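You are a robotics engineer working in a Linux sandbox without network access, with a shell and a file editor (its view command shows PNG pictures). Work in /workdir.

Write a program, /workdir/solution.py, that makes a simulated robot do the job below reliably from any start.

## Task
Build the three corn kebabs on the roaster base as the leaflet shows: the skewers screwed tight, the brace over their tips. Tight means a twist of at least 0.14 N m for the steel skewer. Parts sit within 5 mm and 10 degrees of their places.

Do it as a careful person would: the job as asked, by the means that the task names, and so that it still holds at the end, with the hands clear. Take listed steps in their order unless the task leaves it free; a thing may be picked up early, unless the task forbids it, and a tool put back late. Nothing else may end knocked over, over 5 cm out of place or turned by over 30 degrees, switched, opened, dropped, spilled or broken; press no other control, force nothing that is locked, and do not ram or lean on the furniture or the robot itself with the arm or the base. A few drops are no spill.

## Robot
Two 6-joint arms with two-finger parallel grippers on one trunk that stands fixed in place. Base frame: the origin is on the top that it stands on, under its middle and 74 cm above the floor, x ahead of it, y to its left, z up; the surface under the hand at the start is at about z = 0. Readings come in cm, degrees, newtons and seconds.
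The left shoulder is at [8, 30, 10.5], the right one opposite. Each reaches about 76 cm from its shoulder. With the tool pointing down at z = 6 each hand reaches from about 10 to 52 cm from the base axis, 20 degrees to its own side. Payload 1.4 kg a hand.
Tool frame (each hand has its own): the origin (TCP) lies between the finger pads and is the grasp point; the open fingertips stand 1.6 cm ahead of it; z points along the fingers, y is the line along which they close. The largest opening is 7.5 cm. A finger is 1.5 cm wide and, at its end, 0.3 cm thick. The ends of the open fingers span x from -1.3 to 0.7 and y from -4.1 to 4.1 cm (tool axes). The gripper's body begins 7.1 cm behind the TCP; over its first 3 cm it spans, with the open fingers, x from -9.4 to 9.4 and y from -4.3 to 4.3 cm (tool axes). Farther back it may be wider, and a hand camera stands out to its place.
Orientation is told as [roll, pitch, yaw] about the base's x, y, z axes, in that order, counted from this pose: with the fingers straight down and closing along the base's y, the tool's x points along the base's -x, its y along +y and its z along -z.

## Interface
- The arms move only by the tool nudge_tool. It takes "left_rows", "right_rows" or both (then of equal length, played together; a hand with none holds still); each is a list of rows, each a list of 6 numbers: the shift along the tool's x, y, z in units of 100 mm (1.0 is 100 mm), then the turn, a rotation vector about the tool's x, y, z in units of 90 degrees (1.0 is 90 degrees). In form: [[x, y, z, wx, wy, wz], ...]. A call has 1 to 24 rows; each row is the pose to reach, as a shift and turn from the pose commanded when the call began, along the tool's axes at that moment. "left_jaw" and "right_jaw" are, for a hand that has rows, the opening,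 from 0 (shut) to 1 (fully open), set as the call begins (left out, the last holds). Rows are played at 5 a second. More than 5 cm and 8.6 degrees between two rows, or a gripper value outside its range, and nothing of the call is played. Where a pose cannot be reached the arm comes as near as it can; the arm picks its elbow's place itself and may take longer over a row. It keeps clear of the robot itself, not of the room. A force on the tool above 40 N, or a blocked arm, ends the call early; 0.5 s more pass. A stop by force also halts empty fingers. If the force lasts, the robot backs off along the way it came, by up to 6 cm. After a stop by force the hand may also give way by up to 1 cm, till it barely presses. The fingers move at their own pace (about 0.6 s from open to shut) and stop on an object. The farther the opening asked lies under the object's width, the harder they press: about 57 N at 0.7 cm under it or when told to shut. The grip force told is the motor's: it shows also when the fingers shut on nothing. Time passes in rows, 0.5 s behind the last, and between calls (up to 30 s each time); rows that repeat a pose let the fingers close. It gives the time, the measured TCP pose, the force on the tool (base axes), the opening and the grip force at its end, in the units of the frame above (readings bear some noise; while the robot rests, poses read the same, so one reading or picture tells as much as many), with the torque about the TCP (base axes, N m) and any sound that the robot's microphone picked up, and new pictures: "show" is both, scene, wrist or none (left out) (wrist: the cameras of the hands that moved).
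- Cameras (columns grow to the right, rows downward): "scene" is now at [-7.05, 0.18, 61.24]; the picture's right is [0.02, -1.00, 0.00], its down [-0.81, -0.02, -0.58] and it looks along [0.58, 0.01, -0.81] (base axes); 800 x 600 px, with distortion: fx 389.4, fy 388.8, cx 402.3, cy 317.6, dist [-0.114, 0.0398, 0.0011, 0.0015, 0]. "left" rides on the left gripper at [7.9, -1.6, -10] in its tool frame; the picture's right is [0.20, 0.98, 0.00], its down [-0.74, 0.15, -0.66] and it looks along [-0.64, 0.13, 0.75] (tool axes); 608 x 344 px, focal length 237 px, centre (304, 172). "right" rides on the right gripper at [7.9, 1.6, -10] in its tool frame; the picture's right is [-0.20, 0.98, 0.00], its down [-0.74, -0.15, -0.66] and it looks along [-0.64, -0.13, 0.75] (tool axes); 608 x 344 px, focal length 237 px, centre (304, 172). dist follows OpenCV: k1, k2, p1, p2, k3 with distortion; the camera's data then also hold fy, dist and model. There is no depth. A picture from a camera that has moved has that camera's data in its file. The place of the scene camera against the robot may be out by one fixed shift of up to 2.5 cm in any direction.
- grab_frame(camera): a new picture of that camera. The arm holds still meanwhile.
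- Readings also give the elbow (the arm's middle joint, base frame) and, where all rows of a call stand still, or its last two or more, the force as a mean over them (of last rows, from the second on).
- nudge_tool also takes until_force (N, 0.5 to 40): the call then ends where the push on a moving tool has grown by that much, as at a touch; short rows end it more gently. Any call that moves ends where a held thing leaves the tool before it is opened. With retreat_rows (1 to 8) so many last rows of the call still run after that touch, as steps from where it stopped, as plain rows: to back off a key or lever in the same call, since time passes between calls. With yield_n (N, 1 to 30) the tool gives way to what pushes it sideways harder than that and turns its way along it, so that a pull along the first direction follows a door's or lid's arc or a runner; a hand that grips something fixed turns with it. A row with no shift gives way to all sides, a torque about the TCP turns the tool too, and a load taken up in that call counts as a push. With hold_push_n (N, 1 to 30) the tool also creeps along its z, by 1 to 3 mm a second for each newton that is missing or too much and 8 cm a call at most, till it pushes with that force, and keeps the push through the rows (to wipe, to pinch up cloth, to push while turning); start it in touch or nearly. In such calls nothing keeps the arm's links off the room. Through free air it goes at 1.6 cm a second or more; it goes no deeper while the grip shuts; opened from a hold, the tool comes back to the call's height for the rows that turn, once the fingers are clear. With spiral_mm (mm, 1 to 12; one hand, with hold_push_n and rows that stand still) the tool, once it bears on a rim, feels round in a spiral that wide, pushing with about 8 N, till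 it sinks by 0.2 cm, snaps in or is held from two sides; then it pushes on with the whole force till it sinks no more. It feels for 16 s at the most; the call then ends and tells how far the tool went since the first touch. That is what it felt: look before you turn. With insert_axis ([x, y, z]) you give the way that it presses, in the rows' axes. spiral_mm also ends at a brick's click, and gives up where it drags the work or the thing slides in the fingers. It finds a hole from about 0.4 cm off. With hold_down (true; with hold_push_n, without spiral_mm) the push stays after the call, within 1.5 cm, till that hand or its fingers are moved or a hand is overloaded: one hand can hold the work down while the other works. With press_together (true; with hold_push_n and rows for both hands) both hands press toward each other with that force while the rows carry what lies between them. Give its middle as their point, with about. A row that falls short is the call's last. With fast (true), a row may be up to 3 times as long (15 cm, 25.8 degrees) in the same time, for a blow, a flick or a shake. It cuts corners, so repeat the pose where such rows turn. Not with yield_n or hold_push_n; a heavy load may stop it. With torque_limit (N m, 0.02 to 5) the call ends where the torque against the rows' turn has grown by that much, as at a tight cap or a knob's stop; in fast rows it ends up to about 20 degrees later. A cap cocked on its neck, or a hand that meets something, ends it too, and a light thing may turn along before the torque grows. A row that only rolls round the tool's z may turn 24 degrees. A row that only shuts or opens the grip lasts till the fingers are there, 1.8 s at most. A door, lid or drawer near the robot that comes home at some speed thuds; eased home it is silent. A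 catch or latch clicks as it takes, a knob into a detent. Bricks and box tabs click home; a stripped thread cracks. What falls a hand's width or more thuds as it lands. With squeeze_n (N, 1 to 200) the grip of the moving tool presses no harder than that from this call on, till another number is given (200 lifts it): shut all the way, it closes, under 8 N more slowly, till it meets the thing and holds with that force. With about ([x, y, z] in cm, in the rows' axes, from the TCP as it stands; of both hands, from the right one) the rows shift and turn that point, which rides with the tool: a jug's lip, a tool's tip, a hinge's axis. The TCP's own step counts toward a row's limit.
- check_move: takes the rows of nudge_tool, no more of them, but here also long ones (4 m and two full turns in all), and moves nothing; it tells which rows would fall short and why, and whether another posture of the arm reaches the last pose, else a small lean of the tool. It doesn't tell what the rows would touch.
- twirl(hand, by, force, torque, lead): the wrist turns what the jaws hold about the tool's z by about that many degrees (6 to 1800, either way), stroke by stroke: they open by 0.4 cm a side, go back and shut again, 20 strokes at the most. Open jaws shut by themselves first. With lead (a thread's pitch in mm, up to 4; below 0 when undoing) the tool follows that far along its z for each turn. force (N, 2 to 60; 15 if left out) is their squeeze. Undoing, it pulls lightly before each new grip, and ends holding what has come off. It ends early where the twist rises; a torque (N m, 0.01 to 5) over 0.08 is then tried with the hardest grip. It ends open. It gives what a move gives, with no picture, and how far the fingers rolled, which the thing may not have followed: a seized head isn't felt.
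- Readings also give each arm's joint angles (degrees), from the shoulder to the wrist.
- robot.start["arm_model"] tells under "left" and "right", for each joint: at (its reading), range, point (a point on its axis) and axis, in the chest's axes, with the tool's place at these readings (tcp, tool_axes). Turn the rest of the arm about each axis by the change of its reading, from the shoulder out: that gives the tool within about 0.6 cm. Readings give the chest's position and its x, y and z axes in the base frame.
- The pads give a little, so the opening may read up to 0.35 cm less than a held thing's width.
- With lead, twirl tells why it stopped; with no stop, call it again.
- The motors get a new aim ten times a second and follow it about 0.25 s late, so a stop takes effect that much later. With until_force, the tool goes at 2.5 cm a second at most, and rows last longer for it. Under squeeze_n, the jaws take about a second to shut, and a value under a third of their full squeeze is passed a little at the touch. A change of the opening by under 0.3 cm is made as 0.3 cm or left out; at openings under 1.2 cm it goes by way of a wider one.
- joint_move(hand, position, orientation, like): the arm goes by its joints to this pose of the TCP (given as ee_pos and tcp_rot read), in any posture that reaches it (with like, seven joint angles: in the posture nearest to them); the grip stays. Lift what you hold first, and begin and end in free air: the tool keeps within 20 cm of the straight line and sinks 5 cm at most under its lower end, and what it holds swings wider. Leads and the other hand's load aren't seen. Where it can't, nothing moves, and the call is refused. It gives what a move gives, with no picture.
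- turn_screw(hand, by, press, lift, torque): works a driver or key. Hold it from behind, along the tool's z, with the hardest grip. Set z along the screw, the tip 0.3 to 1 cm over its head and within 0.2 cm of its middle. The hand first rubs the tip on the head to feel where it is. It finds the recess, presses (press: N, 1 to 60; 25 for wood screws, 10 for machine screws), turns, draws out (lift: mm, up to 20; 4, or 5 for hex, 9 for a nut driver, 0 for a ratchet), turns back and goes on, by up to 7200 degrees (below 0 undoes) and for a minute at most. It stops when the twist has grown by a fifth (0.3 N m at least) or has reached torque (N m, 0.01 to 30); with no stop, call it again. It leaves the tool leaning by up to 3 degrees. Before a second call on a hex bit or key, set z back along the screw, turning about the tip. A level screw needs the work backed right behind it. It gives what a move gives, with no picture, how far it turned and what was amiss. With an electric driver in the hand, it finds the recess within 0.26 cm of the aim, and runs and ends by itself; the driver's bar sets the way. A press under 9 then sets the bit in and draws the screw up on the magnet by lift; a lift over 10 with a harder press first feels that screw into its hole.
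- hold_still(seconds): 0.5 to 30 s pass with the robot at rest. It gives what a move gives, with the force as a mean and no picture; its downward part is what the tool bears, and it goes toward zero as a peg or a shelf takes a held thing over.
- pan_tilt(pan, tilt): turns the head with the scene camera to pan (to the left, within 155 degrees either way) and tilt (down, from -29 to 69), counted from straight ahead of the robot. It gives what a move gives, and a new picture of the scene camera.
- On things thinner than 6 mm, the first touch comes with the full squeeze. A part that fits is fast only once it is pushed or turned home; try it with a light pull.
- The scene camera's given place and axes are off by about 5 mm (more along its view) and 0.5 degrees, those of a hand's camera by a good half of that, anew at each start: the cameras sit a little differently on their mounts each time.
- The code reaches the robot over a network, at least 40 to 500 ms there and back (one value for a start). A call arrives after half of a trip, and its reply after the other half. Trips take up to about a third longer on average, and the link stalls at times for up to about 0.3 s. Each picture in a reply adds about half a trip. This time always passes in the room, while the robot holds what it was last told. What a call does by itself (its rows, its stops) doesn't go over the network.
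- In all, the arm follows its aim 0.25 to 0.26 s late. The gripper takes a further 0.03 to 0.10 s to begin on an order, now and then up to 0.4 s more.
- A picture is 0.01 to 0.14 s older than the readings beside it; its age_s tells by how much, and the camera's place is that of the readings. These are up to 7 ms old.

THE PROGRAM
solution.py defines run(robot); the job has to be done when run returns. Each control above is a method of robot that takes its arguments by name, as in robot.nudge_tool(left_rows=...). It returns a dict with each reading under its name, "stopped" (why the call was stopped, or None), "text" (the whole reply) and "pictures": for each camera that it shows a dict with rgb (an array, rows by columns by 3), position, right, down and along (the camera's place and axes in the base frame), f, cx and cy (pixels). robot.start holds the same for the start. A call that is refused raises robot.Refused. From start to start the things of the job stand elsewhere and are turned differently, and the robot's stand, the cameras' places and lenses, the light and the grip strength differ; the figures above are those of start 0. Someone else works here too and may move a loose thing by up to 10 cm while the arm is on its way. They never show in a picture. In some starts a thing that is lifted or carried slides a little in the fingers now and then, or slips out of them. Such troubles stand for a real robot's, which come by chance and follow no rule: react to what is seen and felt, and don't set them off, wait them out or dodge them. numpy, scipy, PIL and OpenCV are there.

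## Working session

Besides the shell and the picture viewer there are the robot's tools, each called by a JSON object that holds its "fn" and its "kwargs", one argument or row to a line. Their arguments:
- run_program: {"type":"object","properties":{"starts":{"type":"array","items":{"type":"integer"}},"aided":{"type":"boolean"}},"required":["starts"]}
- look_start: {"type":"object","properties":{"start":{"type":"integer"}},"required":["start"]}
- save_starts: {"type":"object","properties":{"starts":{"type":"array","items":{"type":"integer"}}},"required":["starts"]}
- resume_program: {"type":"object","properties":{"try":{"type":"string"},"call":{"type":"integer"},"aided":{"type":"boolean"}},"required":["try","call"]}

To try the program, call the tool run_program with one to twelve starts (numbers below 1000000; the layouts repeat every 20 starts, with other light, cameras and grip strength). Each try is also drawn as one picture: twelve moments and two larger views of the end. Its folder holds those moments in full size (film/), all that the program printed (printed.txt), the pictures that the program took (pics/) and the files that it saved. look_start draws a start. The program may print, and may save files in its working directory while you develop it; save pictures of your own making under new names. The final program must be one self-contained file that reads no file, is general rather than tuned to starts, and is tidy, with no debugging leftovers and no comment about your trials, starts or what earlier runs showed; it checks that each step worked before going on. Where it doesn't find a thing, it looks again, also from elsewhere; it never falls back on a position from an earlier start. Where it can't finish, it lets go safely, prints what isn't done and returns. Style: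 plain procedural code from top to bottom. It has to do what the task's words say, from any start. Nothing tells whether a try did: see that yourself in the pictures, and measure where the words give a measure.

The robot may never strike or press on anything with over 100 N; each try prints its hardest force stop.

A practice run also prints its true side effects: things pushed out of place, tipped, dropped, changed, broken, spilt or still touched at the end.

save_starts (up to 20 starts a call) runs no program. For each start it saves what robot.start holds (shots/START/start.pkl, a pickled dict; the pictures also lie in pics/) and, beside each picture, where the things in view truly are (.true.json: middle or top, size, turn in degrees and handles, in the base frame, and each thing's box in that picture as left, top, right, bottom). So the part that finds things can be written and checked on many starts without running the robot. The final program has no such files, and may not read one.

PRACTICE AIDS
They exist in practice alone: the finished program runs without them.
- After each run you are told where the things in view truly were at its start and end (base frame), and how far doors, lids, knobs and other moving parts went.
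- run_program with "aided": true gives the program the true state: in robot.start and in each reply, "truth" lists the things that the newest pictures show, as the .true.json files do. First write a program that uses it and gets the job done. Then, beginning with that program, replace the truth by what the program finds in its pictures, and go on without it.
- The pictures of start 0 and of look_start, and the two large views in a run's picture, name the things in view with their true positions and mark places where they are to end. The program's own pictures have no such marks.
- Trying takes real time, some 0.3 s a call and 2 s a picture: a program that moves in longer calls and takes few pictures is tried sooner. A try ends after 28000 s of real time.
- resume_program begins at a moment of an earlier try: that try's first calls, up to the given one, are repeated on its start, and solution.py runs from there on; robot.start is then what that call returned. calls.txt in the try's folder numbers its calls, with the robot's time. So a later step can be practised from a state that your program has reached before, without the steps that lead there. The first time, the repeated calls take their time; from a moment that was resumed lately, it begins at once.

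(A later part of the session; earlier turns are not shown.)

```bash
cd /workdir; ls runs/002_start0 runs/002_start0/pics; head -c 4000 runs/002_start0/printed.txt; cat runs/002_start0/calls.txt | cut -c1-250 | head -12
```

```text
runs/002_start0:
calls.txt
film
film.png
log.pkl
pics
printed.txt
solution.py

runs/002_start0/pics:
000_left.json
000_left.png
000_right.json
000_right.png
000_scene.json
000_scene.png
003_scene.json
003_scene.png
004_right.json
004_right.png
005_right.json
005_right.png
006_right.json
006_right.png
008_right.json
008_right.png
011_right.json
011_right.png
013_right.json
013_right.png
014_right.json
014_right.png
018_left.json
018_left.png
019_left.json
019_left.png
022_left.json
022_left.png
025_left.json
025_left.png
026_left.json
026_left.png
[{'name': 'roaster base', 'centre': [32.3, -0.3, 1.2], 'size': [19.8, 19.8, 2.3], 'yaw': -91.0, 'tilt': 0, 'foot_top_z': [0.0, 2.3]}, {'name': 'corn wheel', 'centre': [17.2, 22.6, 1.1], 'size': [4.6, 4.6, 2.2], 'yaw': -91.0, 'tilt': 0, 'foot_top_z': [0.0, 2.2]}]
 right t 1.1 cmd [ 30.39 -29.67  22.55] err [-0.11  0.05 -5.14] [ 0.  -0.2  0.1] F [-1.0, 0.6, -0.4] T [-0.02, -0.03, -0.02] w 7.49 
 left t 2.4 cmd [39.7  29.66 22.  ] err [-0.16 -0.05 -6.9 ] [-0.  -0.4 -0. ] F [-0.5, 0.5, -0.6] T [0.02, 0.0, -0.04] w 7.49 
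dict_keys(['stopped', 'text', 'taken', 'truth', 'pictures'])
taken
 right t 4.3 cmd [ 36 -26  21] err [-0.39  0.17 -5.12] [0.1 0.2 0.2] F [0.9, 0.3, 0.8] T [-0.02, 0.01, 0.04] w 7.49 
time: 4.3
left_ee_pos: [39.54, 29.65, 15.1]
left_tcp_rot: [-0.3, 0.4, -0.1]
left_ft_force: [-0.6, 0.0, -0.9]
left_wrist_torque: [0.0, -0.01, -0.02]
left_width: 7.49
left_gripper_force: 0.0
left_joint angles: [0.4, 25.4, 0.0, 67.5, 87.5, 89.7, 0.3]
left_elbow: [19.3, 29.9, 34.41]
right_ee_pos: [35.61, -25.83, 15.88]
right_tcp_rot: [0.1, 0.2, 0.2]
right_ft_force: [0.9, 0.3, 0.8]
right_wrist_torque: [-0.02, 0.01, 0.04]
right_width: 7.49
right_gripper_force: 0.0
right_joint angles: [7.0, 16.4, 0.0, 78.0, 85.8, 89.8, 6.7]
right_elbow: [15.4, -28.89, 35.8]
right joints allow a turn about the tool's z of: [110.0, -130.0]
chest position: [0.02, 0.0, 10.51]
chest axes: [[1.0, 0.0, 0.0], [0.0, 1.0, 0.0], [0.0, 0.0, 1.0]]
head pan, tilt: [1.2, 54.3]
 right t 6.2 cmd [ 30 -22  21] err [ 0.19  0.2  -4.92] [0.2 0.1 0.2] F [0.8, 0.1, 0.1] T [0.0, 0.04, 0.07] w 7.49 
 right t 7.9 cmd [ 31 -22  10] err [ 0.15  0.24 -4.66] [ 0.2 -0.4  0. ] F [0.2, 0.9, 1.0] T [0.01, 0.04, -0.03] w 7.49 
 right t 9.4 cmd [ 35.  -22.3   7. ] err [ 1.08  0.86 -4.09] [ 1.7 -3.4  0.3] F [-3.5, 1.5, 5.2] T [-0.21, -0.02, -0.1] w 7.49 
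 right t 10.9 cmd [ 30.  -22.3  12. ] err [ 0.01  0.01 -5.23] [ 0.1 -0.2  0. ] F [-1.5, -1.4, -1.6] T [0.04, -0.01, -0.03] w 7.49 
 right t 12.4 cmd [ 30.  -22.3  21. ] err [-0.07 -0.14 -5.14] [-0.3 -0.6  0.1] F [-1.5, -0.2, -2.0] T [0.0, -0.05, -0.07] w 7.49 
 right t 14.1 cmd [32  0 21] err [-1.06 -8.68 -5.06] [  0.4  -0.4 -18. ] F [-1.7, -2.1, -1.9] T [0.03, -0.04, 0.0] w 7.49 
 right t 16.0 cmd [32  0  7] err [-0.68 -8.38 -3.18] [  1.9  -0.4 -17.6] F [1.7, 0.6, 14.3] T [0.36, 0.22, 0.0] w 7.49 
 right t 17.9 cmd [30  0  6] err [ 0.46 -8.53 -2.49] [  0.8  -3.1 -17.5] F [-6.4, -10.2, 22.3] T [0.61, 0.35, 0.39] w 7.42 
 right t 19.9 cmd [30  0 21] err [-1.15 -8.5  -5.23] [ -0.1  -0.6 -17.4] F [-3.1, -2.1, -1.5] T [0.01, 0.04, 0.0] w 7.49 
 right t 22.4 cmd [ 25 -28  21] err [-8.57 -5.62 -5.74] [ -0.3  -0.7 -17.5] F [0.5, -0.1, 1.0] T [-0.03, 0.0, -0.03] w 7.49 
 left t 24.4 cmd [45 29  8] err [-0.44  0.43 -4.91] [-0.2 -0.5 -0.2] F [2.0, 0.4, 1.0] T [-0.01, 0.02, -0.02] w 7.49 stopped in row 4 (left hand): the force on the tool passed its limit at 40 N (the readings are from after the stop); the commanded pose is now the measured one
 left t 26.2 cmd [42 29  6] err [ 1.57  0.48 -2.78] [-0.6 -5.8 -0.1] F [-1.5, 0.4, 9.0] T [-0.28, 0.01, -0.07] w 7.49 
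 left t 28.1 cmd [30.7 25.7 10. ] err [-0.48  0.43 -5.29] [-0.  -0.7 -0.1] F [0.7, -0.1, 0.5] T [0.04, 0.0, 0.0] w 7.49 
 left t 29.4 cmd [30.7 25.7  4. ] err [-0.41  0.42 -1.51] [ 0.5 -1.6  0. ] F [-0.1, -2.3, 29.7] T [0.88, 0.16, 0.03] w 7.49 
 left t 31.3 cmd [30.7 25.7 20. ] err [-0.65  0.82 -5.28] [ 0.5 -0.2 -0.2] F [0.0, -1.4, -1.1] T [-0.01, -0.03, 0.04] w 7.49 
 left t 33.6 cmd [42 10 18] err [-0.62  0.3  -4.76] [-0.3 -0.6  0.2] F [2.9, -2.0, 2.0] T [0.0, 0.07, 0.02] w 7.49 
 left t 35.3 cmd [42  0 18] err [-0.54  0.39 -4.99] [-0.1 -0.7 -0.1] F [-2.6, 2.0, -2.1] T [-0.01, -0.02, -0.02] w 7.49 
1 1.1 s nudge_tool
2 2.4 s nudge_tool
3 2.8 s grab_frame
4 4.3 s nudge_tool
5 6.2 s nudge_tool
6 7.9 s nudge_tool
7 9.4 s nudge_tool
8 10.9 s nudge_tool
9 12.4 s nudge_tool
10 14.1 s nudge_tool
11 16.0 s nudge_tool
12 17.9 s nudge_tool
```

```bash
cd /workdir; cat > w/mm.py <<'E'
import sys,cv2,numpy as np,os
# mm.py out scale cols files...
out,sc,cols=sys.argv[1],float(sys.argv[2]),int(sys.argv[3])
ims=[]
for f in sys.argv[4:]:
    crop=None
    if ':' in f: f,c=f.split(':'); crop=[int(x) for x in c.split(',')]
    im=cv2.imread(f)
    if crop: im=im[crop[1]:crop[3],crop[0]:crop[2]]
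    im=cv2.resize(im,None,fx=sc,fy=sc,interpolation=cv2.INTER_CUBIC if sc>1 else cv2.INTER_AREA)
    cv2.putText(im,os.path.basename(f)[:-4],(4,14),0,0.5,(0,0,255),1); ims.append(im)
H=max(i.shape[0] for i in ims);W=max(i.shape[1] for i in ims)
rows=(len(ims)+cols-1)//cols
o=np.zeros((rows*H,cols*W,3),np.uint8)
for k,i in enumerate(ims): o[k//cols*H:k//cols*H+i.shape[0],k%cols*W:k%cols*W+i.shape[1]]=i
cv2.imwrite(out,o)
E
P=runs/002_start0/pics; python3 w/mm.py w/o.png 1 3 $P/00[4568]_right.png $P/01[134]_right.png $P/0{18,19,22,25,26}_left.png
```

```text
(no output)
```

View /workdir/w/o.png

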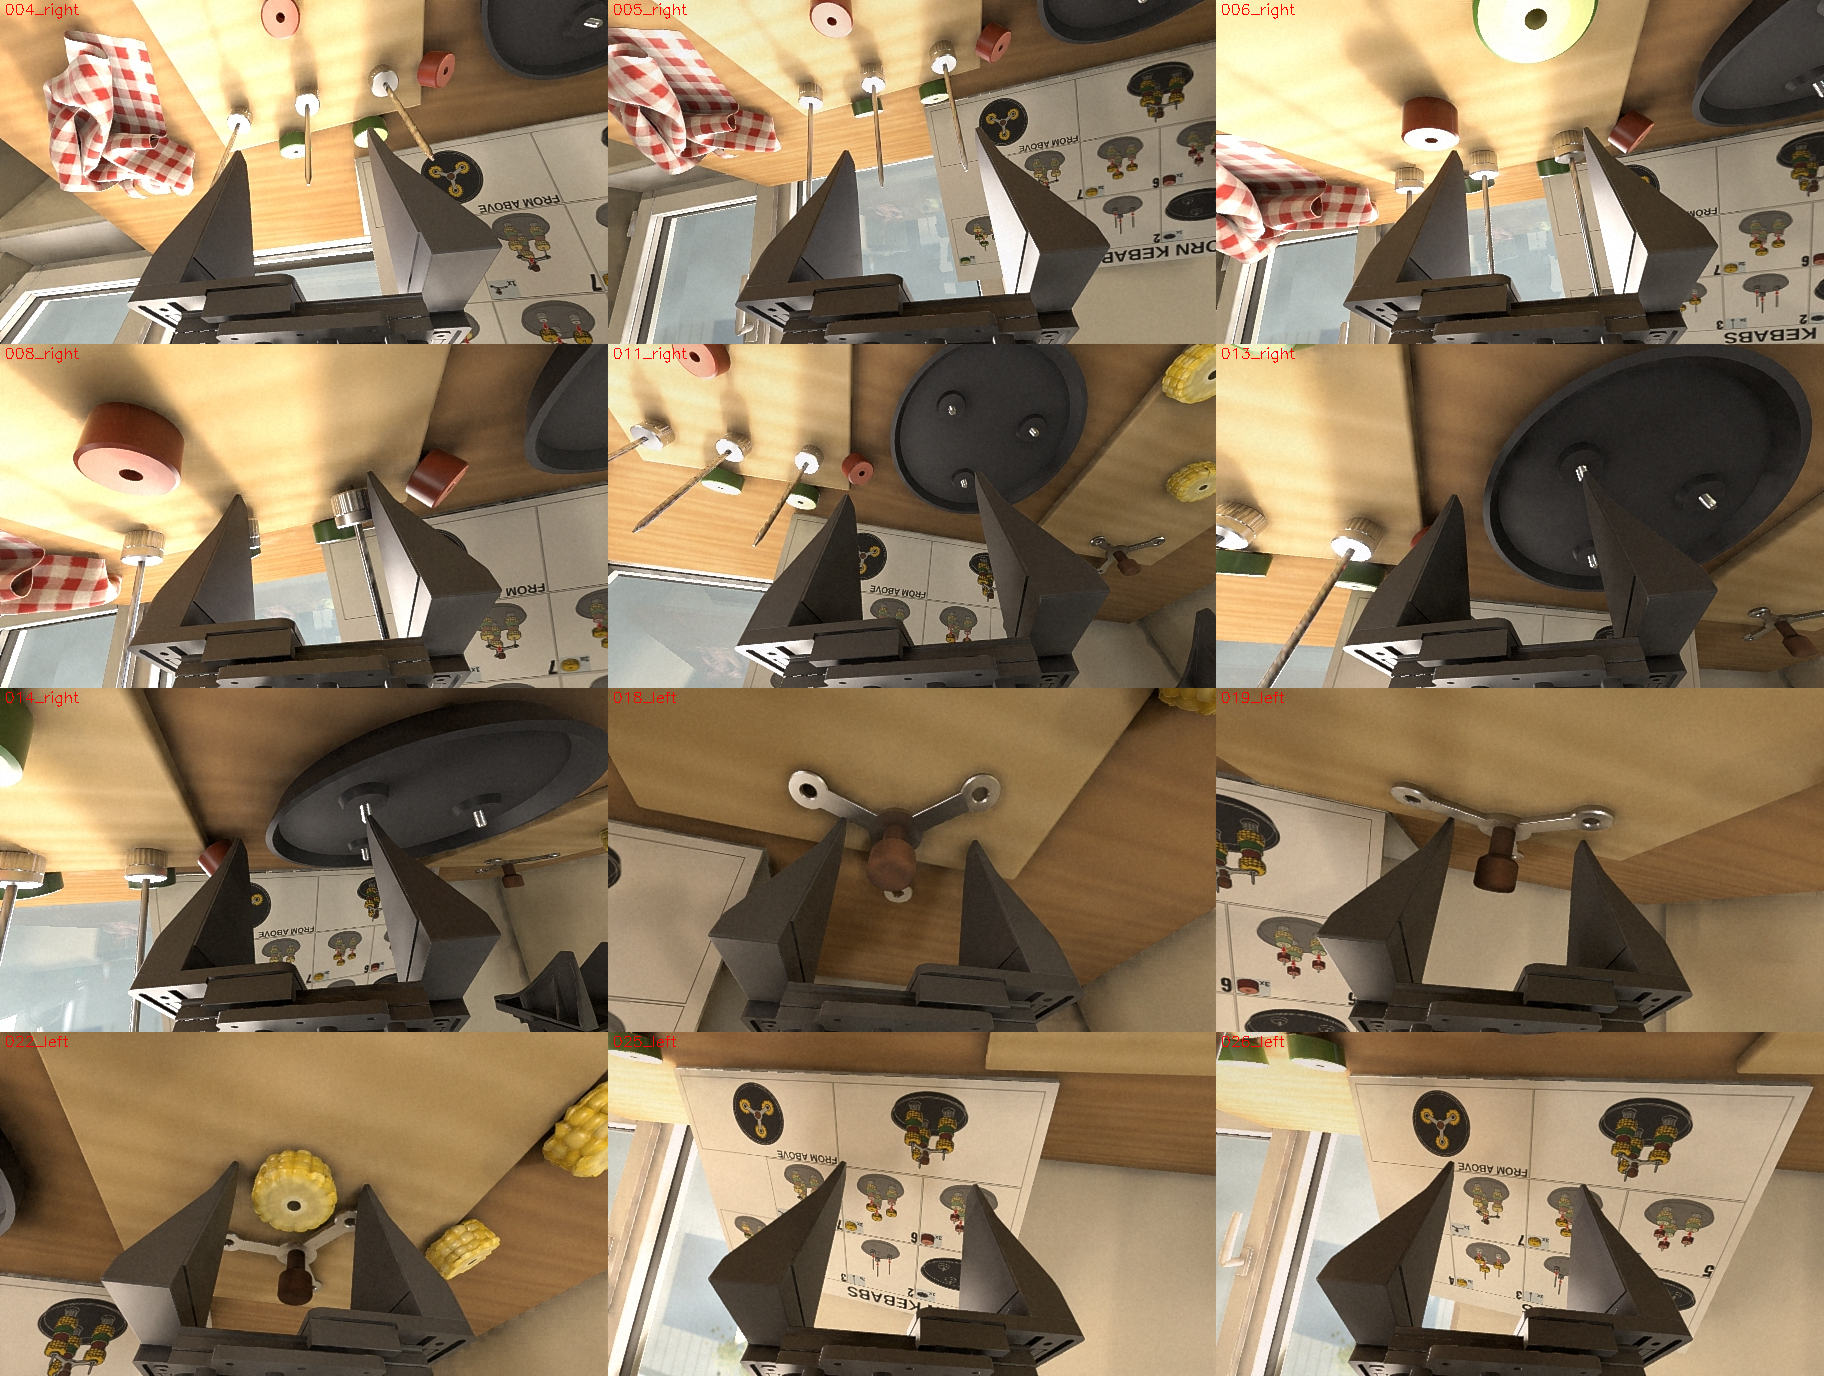

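```bash
cd /workdir; P=runs/002_start0/pics; python3 w/mm.py w/o.png 4 3 $P/014_right.png:100,140,220,260 $P/014_right.png:320,70,440,190 $P/011_right.png:10,80,130,200 $P/018_left.png:170,60,290,180 $P/019_left.png:220,90,340,210 $P/026_left.png:370,55,490,175
```

```text
(no output)
```

View /workdir/w/o.png

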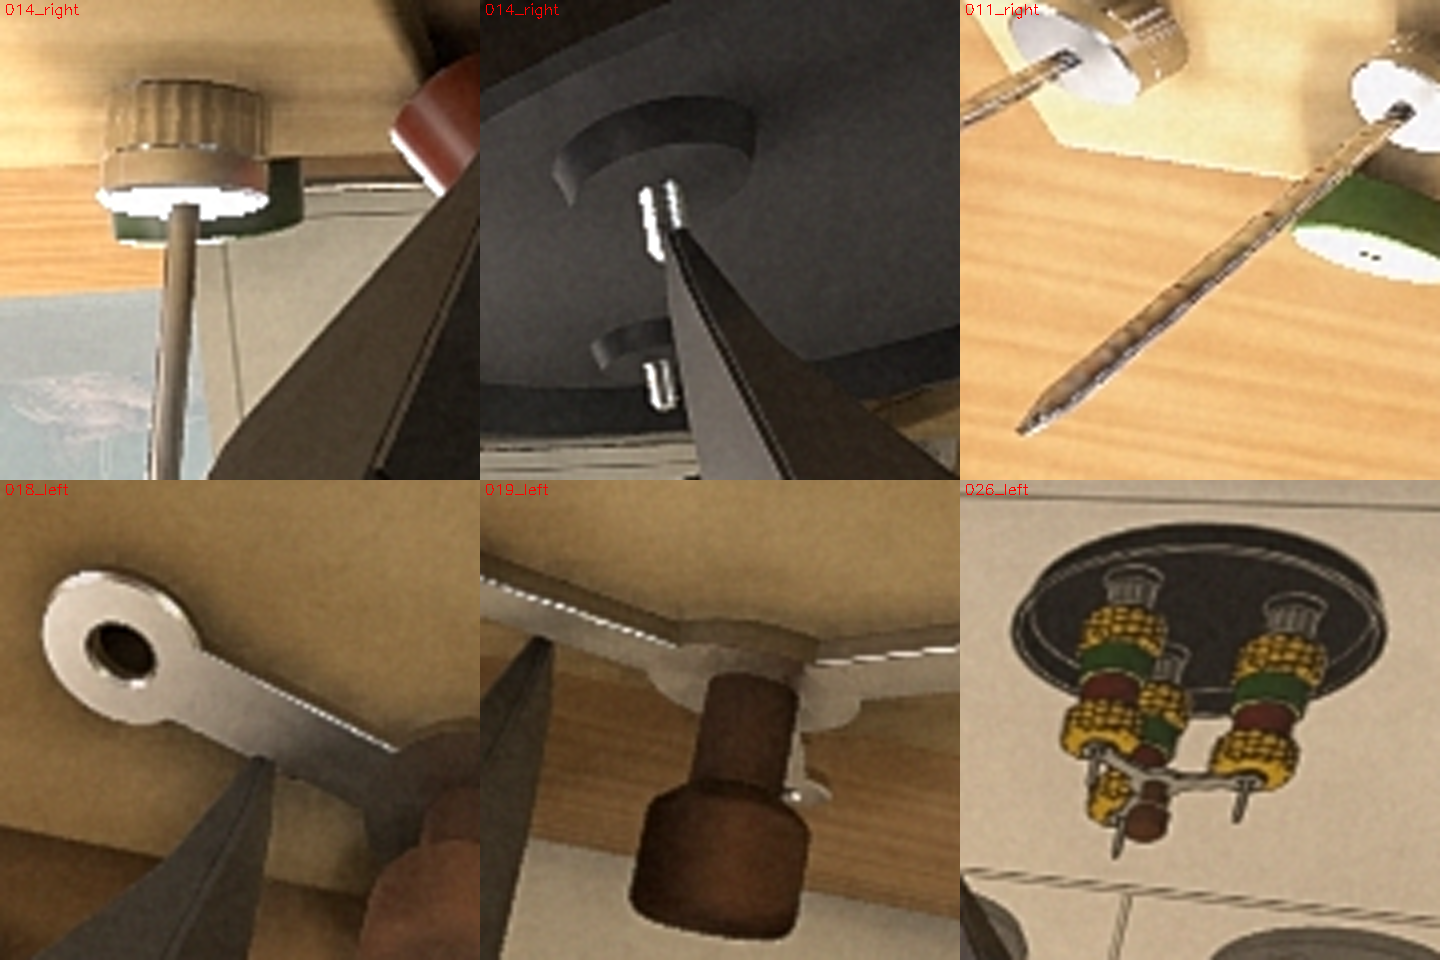

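```bash
cd /workdir; cat > w/kin0.py <<'E'
import numpy as np, pickle
from scipy.spatial.transform import Rotation as Rot
R0=np.diag([-1.,1,-1])
def rpy(r,p,y): return Rot.from_euler('xyz',[r,p,y],degrees=True).as_matrix()@R0
def fk(m,q):
    R=np.eye(3);t=np.zeros(3); out=[]
    for i in range(7):
        a=np.array(m['axis'][i]);p=np.array(m['point'][i])
        out.append((R@p+t,R@a))
        if i==2: continue
        Q=Rot.from_rotvec(a/np.linalg.norm(a)*np.radians(q[i]-m['at'][i])).as_matrix()
        t=R@(p-Q@p)+t;R=R@Q
    return R@m['tcp']+t, R@np.array(m['tool_axes']).T,out
if __name__=='__main__':
    np.set_printoptions(precision=3,suppress=True)
    for s in (0,1,2,9):
        d=pickle.load(open(f'shots/{s}/start.pkl','rb'))
        print(d['chest position'],d['chest axes'])
        for h in ('left','right'):
            p,R,o=fk(d['arm_model'][h],[0,0,0,90,90,90,0])
            print(h,p,R.ravel(),[x[0] for x in o])
    L=pickle.load(open('runs/002_start0/log.pkl','rb'))
    am=L[0][1]['arm_model']
    for tag,r in L:
        if 'time' not in r: continue
        for h in ('left','right'):
            if h not in r['pictures']: continue
            p,R,o=fk(am[h],r[h+'_joint angles'])
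            Rm=rpy(*r[h+'_tcp_rot'])
            pic=r['pictures'][h]
            C=np.array([pic['right'],pic['down'],pic['along']]).T
            print(h,r[h+'_joint angles'],p+r['chest position']-r[h+'_ee_pos'],Rot.from_matrix(R@Rm.T).as_rotvec(degrees=True), Rm.T@(pic['position']-r[h+'_ee_pos']),Rot.from_matrix(Rm.T@C).as_rotvec(degrees=True))
    for s in range(20):
        if s==3: continue
        r=pickle.load(open(f'shots/{s}/start.pkl','rb'))
        for h in ('left',):
            pic=r['pictures'][h];Rm=rpy(*r[h+'_tcp_rot'])
            C=np.array([pic['right'],pic['down'],pic['along']]).T
            print(s,h,pic['f'],pic['cx'],pic['cy'],pic.get('dist'),Rm.T@(pic['position']-r[h+'_ee_pos']),Rot.from_matrix(Rm.T@C).as_rotvec(degrees=True),r['pictures']['scene']['f'])
E
python3 w/kin0.py
```

```text
[0.02, 0.0, 10.51] [[1.0, 0.0, 0.0], [0.0, 1.0, 0.0], [0.0, 0.0, 1.0]]
left [28.096 30.005  8.373] [-1.  0.  0.  0.  1.  0. -0.  0. -1.] [array([ 6.  , 30.  , -4.09]), array([ 8.   , 29.994, -0.   ]), array([ 8.   , 29.994, -0.   ]), array([ 7.993, 29.995, 26.402]), array([32.5  , 29.996, 32.407]), array([36.444, 30.003, 25.011]), array([32.503, 30.001, 21.476])]
right [ 28.097 -29.996   8.377] [-1. -0. -0. -0.  1.  0.  0.  0. -1.] [array([  6.  , -30.  ,  -4.09]), array([  8.   , -29.996,  -0.   ]), array([  8.   , -29.996,  -0.   ]), array([  8.001, -29.993,  26.399]), array([ 32.499, -30.   ,  32.404]), array([ 36.448, -30.001,  25.006]), array([ 32.503, -29.998,  21.472])]
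[-0.01, 0.01, 10.51] [[1.0, 0.0, 0.0], [0.0, 1.0, 0.0], [0.0, 0.0, 1.0]]
left [28.094 30.005  8.376] [-1. -0. -0. -0.  1.  0.  0.  0. -1.] [array([ 6.  , 30.  , -4.09]), array([ 8.   , 29.994,  0.   ]), array([ 8.   , 29.994,  0.   ]), array([ 7.999, 30.002, 26.402]), array([32.503, 29.997, 32.4  ]), array([36.445, 30.004, 24.997]), array([32.498, 30.003, 21.469])]
right [ 28.105 -30.003   8.375] [-1. -0. -0. -0.  1. -0.  0. -0. -1.] [array([  6.  , -30.  ,  -4.09]), array([  8.   , -29.995,   0.   ]), array([  8.   , -29.995,   0.   ]), array([  8.005, -30.001,  26.406]), array([ 32.503, -30.   ,  32.399]), array([ 36.454, -29.998,  25.002]), array([ 32.498, -30.001,  21.475])]
[-0.01, -0.0, 10.48] [[1.0, 0.0, 0.0], [0.0, 1.0, 0.0], [0.0, 0.0, 1.0]]
left [28.096 30.003  8.371] [-1. -0. -0. -0.  1. -0.  0. -0. -1.] [array([ 6.  , 30.  , -4.09]), array([ 8.   , 29.993, -0.   ]), array([ 8.   , 29.993, -0.   ]), array([ 7.995, 29.997, 26.403]), array([32.494, 29.994, 32.398]), array([36.449, 30.   , 25.004]), array([32.497, 29.996, 21.467])]
right [ 28.098 -29.999   8.37 ] [-1. -0. -0. -0.  1. -0.  0. -0. -1.] [array([  6.  , -30.  ,  -4.09]), array([  8.   , -29.996,  -0.   ]), array([  8.   , -29.996,  -0.   ]), array([  8.004, -29.996,  26.402]), array([ 32.498, -29.994,  32.402]), array([ 36.451, -29.994,  25.001]), array([ 32.5  , -30.001,  21.468])]
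[-0.0, -0.0, 10.5] [[1.0, 0.0, 0.0], [0.0, 1.0, 0.0], [0.0, 0.0, 1.0]]
left [28.099 30.002  8.376] [-1. -0.  0.  0.  1. -0. -0. -0. -1.] [array([ 6.  , 30.  , -4.09]), array([ 8.   , 29.994, -0.   ]), array([ 8.   , 29.994, -0.   ]), array([ 8.003, 29.994, 26.402]), array([32.501, 30.005, 32.402]), array([36.448, 30.002, 25.009]), array([32.499, 30.006, 21.471])]
right [ 28.103 -29.999   8.372] [-1.  0. -0. -0.  1. -0.  0. -0. -1.] [array([  6.  , -30.  ,  -4.09]), array([  8.   , -29.993,   0.   ]), array([  8.   , -29.993,   0.   ]), array([  7.994, -29.995,  26.406]), array([ 32.499, -29.993,  32.396]), array([ 36.448, -29.997,  25.004]), array([ 32.496, -30.003,  21.471])]
left [0.4, 25.3, 0.0, 74.8, 80.7, 89.7, 0.3] [ 0.036 -0.001  0.027] [ 0.011 -0.009 -0.002] [  7.868  -1.656 -10.003] [-34.395 -27.946  74.737]
right [0.5, 4.4, 0.0, 100.1, 76.6, 89.7, 0.3] [ 0.014 -0.003  0.024] [-0.004  0.007  0.102] [  7.872   1.586 -10.043] [-29.544 -36.243  96.833]
right [7.0, 16.4, 0.0, 78.0, 85.8, 89.8, 6.7] [0.003 0.043 0.053] [0.076 0.028 0.102] [  7.87    1.585 -10.06 ] [-29.492 -36.197  96.845]
right [22.4, -20.1, 0.0, 115.0, 57.1, 100.7, 19.6] [-0.007 -0.006 -0.037] [-0.001  0.087 -0.025] [  7.896   1.596 -10.049] [-29.479 -36.274  96.886]
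right [21.8, -16.7, 0.0, 137.5, 30.5, 100.7, 19.1] [0.013 0.02  0.016] [ 0.011 -0.064  0.007] [  7.903   1.604 -10.046] [-29.57  -36.267  96.825]
right [16.3, 1.6, 0.0, 126.0, 29.5, 94.8, 15.3] [ 0.013 -0.005 -0.022] [-0.03   0.098  0.052] [  7.862   1.578 -10.037] [-29.526 -36.192  96.86 ]
right [39.0, 22.6, 0.0, 69.4, 87.4, 90.1, 11.9] [ 0.002 -0.003  0.016] [-0.065 -0.036  0.1  ] [  7.911   1.599 -10.031] [-29.528 -36.301  96.794]
right [38.5, 23.7, 0.0, 95.6, 59.1, 89.0, 11.1] [ 0.025 -0.017 -0.01 ] [-0.022  0.02   0.   ] [  7.921   1.6   -10.063] [-29.499 -36.261  96.807]
right [44.6, -2.7, 0.0, 131.5, 19.6, 100.2, 14.0] [0.049 0.021 0.06 ] [ 0.097 -0.076 -0.061] [  7.907   1.607 -10.077] [-29.554 -36.315  96.867]
left [0.7, 37.0, 0.0, 76.8, 65.7, 89.8, 0.5] [-0.008  0.007  0.043] [ 0.003 -0.009 -0.002] [  7.877  -1.663 -10.003] [-34.399 -27.963  74.744]
left [0.6, 5.7, 0.0, 125.1, 13.4, 89.8, 0.8] [0.025 0.012 0.025] [-0.057 -0.005  0.043] [ 7.856 -1.638 -9.975] [-34.324 -27.98   74.719]
left [8.1, 6.9, 0.0, 120.4, 51.1, 90.7, 8.1] [0.038 0.004 0.004] [-0.027 -0.094  0.   ] [ 7.874 -1.663 -9.999] [-34.324 -27.969  74.724]
left [31.6, -0.8, 0.0, 112.9, 22.8, 98.4, 8.4] [0.059 0.021 0.021] [-0.018 -0.016  0.032] [ 7.861 -1.622 -9.986] [-34.293 -27.951  74.73 ]
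left [44.4, 13.0, 0.0, 97.6, 26.4, 107.3, 17.5] [0.047 0.017 0.045] [-0.013 -0.02   0.074] [ 7.893 -1.63  -9.998] [-34.318 -27.945  74.755]
0 left 237.3 304.0 172.0 None [  7.868  -1.656 -10.003] [-34.395 -27.946  74.737] 389.4
1 left 237.3 304.0 172.0 None [ 7.855 -1.612 -9.98 ] [-34.431 -27.988  74.642] 353.5
2 left 237.3 304.0 172.0 None [ 7.915 -1.655 -9.958] [-34.306 -27.883  74.708] 367.9
4 left 237.3 304.0 172.0 None [ 7.83  -1.592 -9.993] [-34.261 -27.894  74.764] 403.4
5 left 237.3 304.0 172.0 None [  7.878  -1.655 -10.002] [-34.293 -27.943  74.647] 414.3
6 left 237.3 304.0 172.0 None [ 7.845 -1.575 -9.983] [-34.258 -27.953  74.841] 445.0
7 left 237.3 304.0 172.0 None [ 7.833 -1.612 -9.987] [-34.322 -27.902  74.754] 376.6
8 left 237.3 304.0 172.0 None [ 7.843 -1.652 -9.963] [-34.309 -28.085  74.646] 367.9
9 left 237.3 304.0 172.0 None [  7.871  -1.645 -10.015] [-34.318 -27.987  74.716] 401.7
10 left 237.3 304.0 172.0 None [ 7.902 -1.608 -9.972] [-34.343 -28.017  74.71 ] 376.1
11 left 237.3 304.0 172.0 None [ 7.865 -1.578 -9.986] [-34.327 -27.905  74.655] 369.8
12 left 237.3 304.0 172.0 None [ 7.855 -1.635 -9.969] [-34.393 -27.883  74.721] 401.8
13 left 237.3 304.0 172.0 None [ 7.858 -1.591 -9.987] [-34.34  -27.974  74.748] 354.5
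14 left 237.3 304.0 172.0 None [ 7.828 -1.632 -9.96 ] [-34.365 -28.136  74.54 ] 391.8
15 left 237.3 304.0 172.0 None [  7.918  -1.605 -10.006] [-34.311 -28.022  74.612] 347.2
16 left 237.3 304.0 172.0 None [ 7.937 -1.662 -9.928] [-34.458 -27.864  74.754] 421.3
17 left 237.3 304.0 172.0 None [ 7.887 -1.612 -9.969] [-34.345 -27.867  74.653] 366.1
18 left 237.3 304.0 172.0 None [ 7.868 -1.645 -9.962] [-34.387 -27.948  74.7  ] 371.4
19 left 237.3 304.0 172.0 None [ 7.87  -1.655 -9.975] [-34.449 -27.958  74.779] 456.3
```

```bash
cd /workdir; cat > w/lib0.py <<'E'
import time, pickle
import numpy as np, cv2
from scipy.spatial.transform import Rotation as Rot
np.set_printoptions(precision=2,suppress=True,linewidth=200)
R0=np.diag([-1.,1,-1])
def rpy(r,p,y): return Rot.from_euler('xyz',[r,p,y],degrees=True).as_matrix()@R0
def rv(v): return Rot.from_rotvec(v,degrees=True).as_matrix()
def lg(R): return Rot.from_matrix(R).as_rotvec(degrees=True)
BASE={'left':np.array([6.,30,10.5]),'right':np.array([6.,-30,10.5])}
LO=np.array([-148,-88,2,-88,-88,-118.]);HI=np.array([148,118,175,88,88,118.])
def ik(h,p,R):
    W=np.array(p)-4.4*R[:,0]-16.63*R[:,2]-BASE[h]
    a=np.arctan2(W[1],W[0]); A=rv([0,0,np.degrees(a)]); z=A.T@R[:,2]
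    ph=np.arctan2(-z[0],-z[2]); s=np.arcsin(np.clip(z[1],-1,1))
    B=A@rv([0,np.degrees(ph),0])@rv([np.degrees(s),0,0])@R0
    M=B.T@R; roll=-np.arctan2(M[1,0],M[0,0])
    r=np.hypot(W[0],W[1])-2+7.4*np.sin(ph); zz=W[2]+7.4*np.cos(ph)
    L1,L2=26.4,np.hypot(24.5,6); d=np.hypot(r,zz)
    c=(d*d-L1*L1-L2*L2)/(2*L1*L2)
    if abs(c)>1: return None
    e=np.arccos(c); q2=np.arctan2(r,zz)-np.arctan2(L2*np.sin(e),L1+L2*np.cos(e))
    q3=e+np.arctan2(6,24.5); q4=ph+np.pi-q2-q3
    return np.degrees([a,q2,q3,q4,s,roll])
def margin(h,p,R):
    q=ik(h,p,R)
    return -99 if q is None else min((q-LO).min(),(HI-q).min())
def azim(h,p): return np.degrees(np.arctan2(p[1]-BASE[h][1],p[0]-6))
LOG=[]
class S: pass
st=S()
def pose(rep,h): return np.array(rep[h+'_ee_pos']), rpy(*rep[h+'_tcp_rot'])
def init(robot):
    st.r=robot; st.last=robot.start
    st.cmd={h:pose(robot.start,h) for h in ('left','right')}
    LOG.append(('start',robot.start))
def rows_to(h,p,R,step=4.0,astep=8.0):
    p0,Ra=st.cmd[h]
    d=Ra.T@(np.array(p,float)-p0); w=lg(Ra.T@R)
    n=int(max(1,np.ceil(np.linalg.norm(d)/step),np.ceil(np.linalg.norm(w)/astep)))
    m=min(margin(h,p0+Ra@d*k/n,Ra@rv(w*k/n)) for k in range(1,n+1))
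    if m<0: print('  !!unreachable',h,p,m)
    return [list(d*k/n/10)+list(w*k/n/90) for k in range(1,n+1)]
def report(tag,h,rep):
    p,R=st.cmd[h]; q,Q=pose(rep,h)
    print(tag,h[0],'t',rep['time'],'cmd',np.round(p,2),'err',np.round(q-p,2),np.round(lg(Q@R.T),1),'F',rep[h+'_ft_force'],'T',rep[h+'_wrist_torque'],'w',rep[h+'_width'],rep[h+'_gripper_force'],rep['stopped'] or '')
    st.last=rep;LOG.append((tag,rep))
    extra=[l for l in rep['text'].split('\n') if not l.startswith(('time','left_','right_','chest','head','left joints','right joints','stopped'))]
    if extra: print('   >>',extra)
    if rep['stopped']: st.cmd[h]=(q,Q)
def move(h,p,R,show='none',tag='',step=4.0,astep=8.0,hold=0,jaw=None,**kw):
    p=np.array(p,float)
    rows=rows_to(h,p,R,step,astep)
    if len(rows)+hold>24:
        p0,Ra=st.cmd[h]
        move(h,(p0+p)/2,Ra@rv(lg(Ra.T@R)/2),step=step,astep=astep,jaw=jaw)
        return move(h,p,R,show,tag,step,astep,hold,jaw,**kw)
    rows+=[rows[-1]]*hold
    if jaw is not None: kw[h+'_jaw']=jaw
    rep=st.r.nudge_tool(**{h+'_rows':[[float(x) for x in r] for r in rows]},show=show,**kw)
    st.cmd[h]=(p,R)
    report(tag,h,rep)
    return rep
def grab(c,tag=''):
    r=st.r.grab_frame(camera=c); r2=dict(st.last); r2['pictures']=r['pictures']; r2['truth']=r.get('truth'); LOG.append((tag,r2)); return r2
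def dump(): pickle.dump(LOG,open('log.pkl','wb'))
E
cat > w/e2.py <<'E'
def run(robot):
    init(robot)
    for h in ('right','left'):
        p,R=st.cmd[h]
        move(h,p+[0,0,2.5],R)
        move(h,p+[0,0,6],rpy(0,-12,0))
        move(h,[30,p[1],26],rpy(0,-35,0))
    # look at each other
    move('right',[30,-5,28],rpy(0,-30,0))
    for R in (rpy(0,-85,-90),):
        move('left',[28,20,34],rpy(0,-60,-45))
        move('left',[28,14,36],rpy(0,-45,-80),show='wrist',tag='g')
    move('right',[30,-5,28],rpy(0,-30,0),jaw=0.05,hold=3); grab('left','g')
    move('right',[26,-5,30],rpy(0,-45,70),jaw=1,hold=3); grab('left','g');grab('scene','g')
    move('right',[26,-8,30],rpy(0,-90,0),jaw=1,hold=3); grab('left','g');grab('scene','g')
    move('right',[26,-8,30],rpy(0,-90,0)@rv([0,0,90]),jaw=1,hold=3); grab('left','g');grab('scene','g')
    move('right',[26,-8,30],rpy(0,-90,0)@rv([0,0,-90]),jaw=1,hold=3); grab('left','g');grab('scene','g')
    move('right',[26,-8,30],rpy(0,-90,0))
    move('right',[30,-30,26],rpy(0,-35,0))
    move('left',[30,30,26],rpy(0,-35,0))
    rng=np.random.default_rng(0)
    for h,sg in (('right',-1),('left',1)):
        n=0
        while n<30:
            p=np.array([rng.uniform(22,42),sg*rng.uniform(-8,28),rng.uniform(19,27) if h=='right' else rng.uniform(8,24)])
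            yaw=azim(h,p)*rng.uniform(0,1)+rng.uniform(-40,40)
            R=rpy(rng.uniform(-15,15),rng.uniform(-35,0),yaw)
            p0,Ra=st.cmd[h]
            if min(margin(h,p0+(p-p0)*t,Ra@rv(lg(Ra.T@R)*t)) for t in np.linspace(0,1,10))<3: continue
            move(h,p,R,show='wrist',tag='cal',hold=1); n+=1
        move(h,[30,30*sg,26],rpy(0,-35,0))
    grab('scene','cal')
    dump()
E
cat w/lib0.py w/e2.py > solution.py; cat > w/t.py <<'E'
exec(open('w/lib0.py').read())
L=pickle.load(open('runs/002_start0/log.pkl','rb'))
for tag,r in L[:12]:
    if 'time' in r: print(r['right_joint angles'],ik('right',*pose(r,'right')))
for p,R in [([30,-5,28],rpy(0,-30,0)),([26,-5,30],rpy(0,-45,70)),([26,-8,30],rpy(0,-90,0)),([26,-8,30],rpy(0,-90,0)@rv([0,0,90])),([26,-8,30],rpy(0,-90,0)@rv([0,0,-90])),([30,-30,26],rpy(0,-35,0))]: print(ik('right',p,R))
for p,R in [([28,20,34],rpy(0,-60,-45)),([28,14,36],rpy(0,-45,-80))]: print(ik('left',p,R))
E
python3 w/t.py
```

```text
[0.5, 4.4, 0.0, 100.1, 76.6, 89.7, 0.3] [  0.49   4.41 100.1   76.59   0.31  -0.39]
[0.6, 4.9, 0.0, 88.5, 87.6, 89.7, 0.5] [ 0.61  4.89 88.45 87.56  0.31 -0.41]
[0.6, 4.9, 0.0, 88.5, 87.5, 89.7, 0.5] [ 0.61  4.92 88.39 87.59  0.31 -0.41]
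[7.0, 16.4, 0.0, 78.0, 85.8, 89.8, 6.7] [ 6.96 16.39 78.09 85.71  0.12 -6.76]
[22.4, -20.1, 0.0, 115.0, 57.1, 100.7, 19.6] [ 22.42 -20.1  114.91  57.12 -10.72 -19.58]
[21.8, -16.7, 0.0, 137.5, 30.5, 100.7, 19.1] [ 21.75 -16.64 137.44  30.57 -10.67 -19.06]
[16.3, 1.6, 0.0, 126.0, 29.5, 94.8, 15.3] [ 16.32   1.51 126.02  29.48  -4.83 -15.36]
[18.9, -11.8, 0.0, 128.1, 44.5, 96.3, 17.8] [ 18.93 -11.77 128.03  44.51  -6.34 -17.84]
[15.2, 4.5, 0.0, 92.2, 82.8, 90.4, 15.1] [ 15.21   4.52  92.14  82.84  -0.45 -15.11]
[39.0, 22.6, 0.0, 69.4, 87.4, 90.1, 11.9] [ 38.95  22.62  69.37  87.4   -0.03 -11.95]
[38.5, 23.7, 0.0, 95.6, 59.1, 89.0, 11.1] [ 38.53  23.68  95.57  59.13   1.01 -11.13]
[ 52.05  16.61  48.43  95.41 -23.22 -48.  ]
[44.72 -8.95 79.6  67.24 17.58 18.47]
[ 81.29 -27.92 130.38 -12.46 -81.29  -0.  ]
[ 79.16 -39.2  145.14 -15.94 -79.16 -90.  ]
[ 82.73 -16.09 133.3  -27.21 -82.73  90.  ]
[  0.   -21.56  93.89  72.67   0.    -0.  ]
[ -5.86 -29.61  90.71  65.56 -33.14 -22.14]
[-20.06   4.44  44.3  104.65 -37.74 -50.71]
```

```bash
cd /workdir; cat > w/t.py <<'E'
exec(open('w/lib0.py').read())
for p,R in [([26,-8,24],rpy(0,-35,20)),([26,-8,26],rpy(0,-45,70)),([30,-10,26],rpy(0,-75,0)),([30,-10,26],rpy(0,-75,0)@rv([0,0,90])),([30,-10,26],rpy(0,-75,0)@rv([0,0,-90]))]: print(ik('right',p,R))
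for p,R in [([28,20,28],rpy(0,-45,-45)),([24,12,26],rpy(0,-45,-80))]: print(ik('left',p,R))
E
python3 w/t.py; python3 - <<'E'
s=open('/workdir/w/e2.py').read()
a=s.index("    # look at each"); b=s.index("    move('right',[30,-30,26]")
s=s[:a]+'''    move('right',[26,-8,24],rpy(0,-35,20))
    move('left',[28,20,28],rpy(0,-45,-45))
    move('left',[24,14,26],rpy(0,-45,-80),show='wrist',tag='g')
    move('right',[26,-8,24],rpy(0,-35,20),jaw=0.05,hold=3); grab('left','g')
    move('right',[26,-8,26],rpy(0,-45,70),jaw=1,hold=3); grab('left','g')
    move('right',[30,-10,26],rpy(0,-75,0),jaw=1,hold=3); grab('left','g');grab('scene','g')
    move('right',[30,-10,26],rpy(0,-75,0)@rv([0,0,90]),jaw=1,hold=3); grab('left','g');grab('scene','g')
    move('right',[30,-10,26],rpy(0,-75,0)@rv([0,0,-90]),jaw=1,hold=3); grab('left','g');grab('scene','g')
    move('right',[30,-10,26],rpy(0,-75,0))
'''+s[b:]
open('/workdir/w/e2.py','w').write(s)
E
cat w/lib0.py w/e2.py > solution.py
```

```text
[ 54.16  -9.23  89.66  69.49 -18.79 -29.07]
[ 39.15 -16.9   95.5   60.76  21.26  22.9 ]
[ 65.59 -24.93 119.24  28.65 -61.59 -29.7 ]
[  63.03  -37.21  135.18   22.6   -59.42 -116.96]
[ 71.98 -15.71 121.21  25.4  -66.72  51.49]
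[-13.74 -25.43  95.06  69.84 -21.52 -23.23]
[-29.89 -20.45  96.16  71.62 -32.86 -40.23]
```

{"fn": "run_program", "kwargs": {
  "starts": [0],
  "aided": true
}}

```text
start 0: the program ran to its end; ended at 195 s after 89 calls; force stops 0; side effects: none; picture: runs/003_start0/film.png
truly, at the start (base frame, cm): roaster base middle [32.3, -0.3, 1.2], turned -91.0 degrees; corn wheel middle [17.2, 22.6, 1.1], turned -91.0 degrees; corn wheel middle [23.6, 39.6, 1.8], turned 86.0 degrees; corn wheel middle [33.3, 38.7, 2.0], turned 150.0 degrees; zucchini round middle [24.8, -19.4, 2.1], turned -102.0 degrees; zucchini round middle [44.3, -19.9, 1.5], turned 102.0 degrees; zucchini round middle [44.0, -29.1, 1.7], turned -16.0 degrees; sausage round middle [38.4, -13.2, 1.7], turned -8.0 degrees; sausage round middle [30.4, -26.6, 2.2], turned -87.0 degrees; sausage round middle [12.9, -19.8, 1.0], turned -147.0 degrees; corn wheel middle [15.4, 30.6, 1.1], turned -167.0 degrees; corn wheel middle [30.7, 25.7, 2.3], turned -90.0 degrees; corn wheel middle [21.6, 14.8, 2.3], turned -99.0 degrees; skewer brace middle [45.9, 28.9, 3.2], turned -77.0 degrees; steel skewer middle [38.1, -18.4, 8.0], turned -87.0 degrees; steel skewer middle [38.4, -26.2, 8.0], turned -87.0 degrees
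truly, at the end (base frame, cm): roaster base middle [32.3, -0.3, 1.2], turned -91.0 degrees; corn wheel middle [17.2, 22.6, 1.1], turned -91.0 degrees; corn wheel middle [23.6, 39.6, 1.8], turned 86.0 degrees; corn wheel middle [33.3, 38.7, 2.0], turned 150.0 degrees; zucchini round middle [24.8, -19.4, 2.1], turned -102.0 degrees; zucchini round middle [44.3, -19.9, 1.5], turned 102.0 degrees; zucchini round middle [44.0, -29.1, 1.7], turned -16.0 degrees; sausage round middle [38.4, -13.2, 1.7], turned -8.0 degrees; sausage round middle [30.4, -26.6, 2.2], turned -87.0 degrees; sausage round middle [12.9, -19.8, 1.0], turned -147.0 degrees; corn wheel middle [15.4, 30.6, 1.1], turned -167.0 degrees; corn wheel middle [30.7, 25.7, 2.3], turned -90.0 degrees; corn wheel middle [21.6, 14.8, 2.3], turned -99.0 degrees; skewer brace middle [45.9, 28.9, 3.2], turned -77.0 degrees; steel skewer middle [38.1, -18.4, 8.0], turned -87.0 degrees; steel skewer middle [38.4, -26.2, 8.0], turned -87.0 degrees
0.0 
cal l t 151.9 cmd [27.16  0.9  20.36] err [ 0.15  0.2  -0.14] [ 0.   0.1 -0.1] F [-0.2, -0.9, 0.6] T [-0.02, 0.0, -0.01] w 7.49 0.1 
cal l t 154.0 cmd [27.91 13.44 13.69] err [ 0.08 -0.04  0.31] [0.3 0.2 0.5] F [2.0, -0.8, 0.3] T [-0.02, -0.02, 0.01] w 7.49 0.1 
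cal l t 156.5 cmd [22.28 -3.98 10.58] err [-0.11  0.41  0.05] [-0.1  0.6  0.4] F [-0.4, -0.1, -1.2] T [0.0, 0.01, 0.0] w 7.49 0.0 
cal l t 158.5 cmd [29.3  -4.99 18.53] err [-0.02  0.37  0.  ] [-0.  -0.2  0.2] F [-0.9, 0.6, -0.8] T [0.0, -0.02, 0.05] w 7.49 0.1 
cal l t 160.7 cmd [23.51  5.66 13.23] err [-0.12 -0.   -0.06] [ 0.1  0.2 -0.4] F [0.1, -1.3, 0.5] T [0.01, 0.01, 0.03] w 7.49 0.1 
cal l t 163.2 cmd [39.66 12.72 14.79] err [-0.14  0.07 -0.01] [-0.2 -0.2 -0.5] F [-3.1, 1.4, -2.3] T [0.01, 0.0, -0.04] w 7.49 0.1 
cal l t 165.6 cmd [22.65 -1.51 20.37] err [0.28 0.24 0.11] [-0.  -0.1  0. ] F [-0.2, 1.1, -1.0] T [0.02, -0.02, -0.02] w 7.49 0.1 
cal l t 168.6 cmd [31.59 11.77 12.69] err [ 0.12 -0.15 -0.21] [-0.1  0.2  0. ] F [1.5, -1.1, 1.0] T [0.0, 0.04, -0.06] w 7.49 0.1 
cal l t 171.2 cmd [39.13 -7.99 18.11] err [ 0.05  0.18 -0.04] [-0.2  0.3 -0.2] F [-2.1, 1.0, -1.9] T [-0.01, 0.0, -0.03] w 7.49 0.1 
cal l t 173.5 cmd [34.52  9.89 11.  ] err [ 0.25 -0.03 -0.09] [0.2 0.1 0. ] F [0.2, -0.2, -1.6] T [-0.03, 0.01, 0.0] w 7.49 0.0 
cal l t 175.6 cmd [35.65 22.33 17.24] err [ 0.06 -0.03 -0.32] [-0.1  0.4 -0.2] F [-0.6, -0.7, 0.9] T [-0.03, -0.01, 0.06] w 7.49 0.0 
cal l t 177.9 cmd [38.84 10.18  9.37] err [ 0.24  0.29 -0.16] [ 0.2 -0.4  0.7] F [-1.2, 0.6, 0.4] T [0.0, -0.04, 0.03] w 7.49 0.1 
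cal l t 180.2 cmd [28.73 19.52 20.22] err [ 0.4   0.01 -0.22] [ 0.2 -0.2  0.1] F [0.9, -1.7, 0.1] T [-0.01, -0.04, -0.01] w 7.49 0.0 
cal l t 182.5 cmd [41.34 15.21 22.54] err [ 0.07  0.13 -0.15] [-0.2 -0.2 -0.1] F [-0.8, 1.3, -0.9] T [-0.04, -0.02, -0.02] w 7.49 0.0 
cal l t 185.0 cmd [31.13 13.58  8.45] err [ 0.26  0.14 -0.01] [ 0.3 -0.   0.4] F [0.3, -0.1, 0.6] T [0.04, 0.01, -0.03] w 7.49 0.1 
cal l t 187.3 cmd [23.86  0.72 20.86] err [ 0.13  0.21 -0.17] [0.2 0.1 0.2] F [0.5, -1.3, 1.0] T [0.0, -0.01, -0.01] w 7.49 0.1 
cal l t 189.6 cmd [36.12 11.64 15.04] err [-0.11 -0.2  -0.19] [-0.  -0.5  0.2] F [-1.5, -0.1, -0.4] T [0.01, 0.0, 0.01] w 7.49 0.1 
cal l t 191.4 cmd [29.14 12.46 16.06] err [ 0.05  0.1  -0.09] [0.4 0.1 0.2] F [1.5, 0.5, -0.1] T [0.02, 0.01, -0.04] w 7.49 0.1 
 l t 193.9 cmd [30. 30. 26.] err [-0.19 -0.01 -0.04] [ 0.3 -0.  -0.3] F [-0.1, -0.7, -2.6] T [-0.02, -0.06, 0.01] w 7.49 0.2
```

```bash
cd /workdir; P=runs/003_start0/pics; ls $P | grep png | head -16 | tr '\n' ' '; python3 w/mm.py w/o.png 1.3 2 $(ls $P/*_left.png | sed -n 2,7p)
```

```text
000_left.png 000_right.png 000_scene.png 011_left.png 013_left.png 016_left.png 018_left.png 019_scene.png 021_left.png 022_scene.png 026_left.png 027_scene.png 032_right.png 034_right.png 035_right.png 037_right.png 
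```

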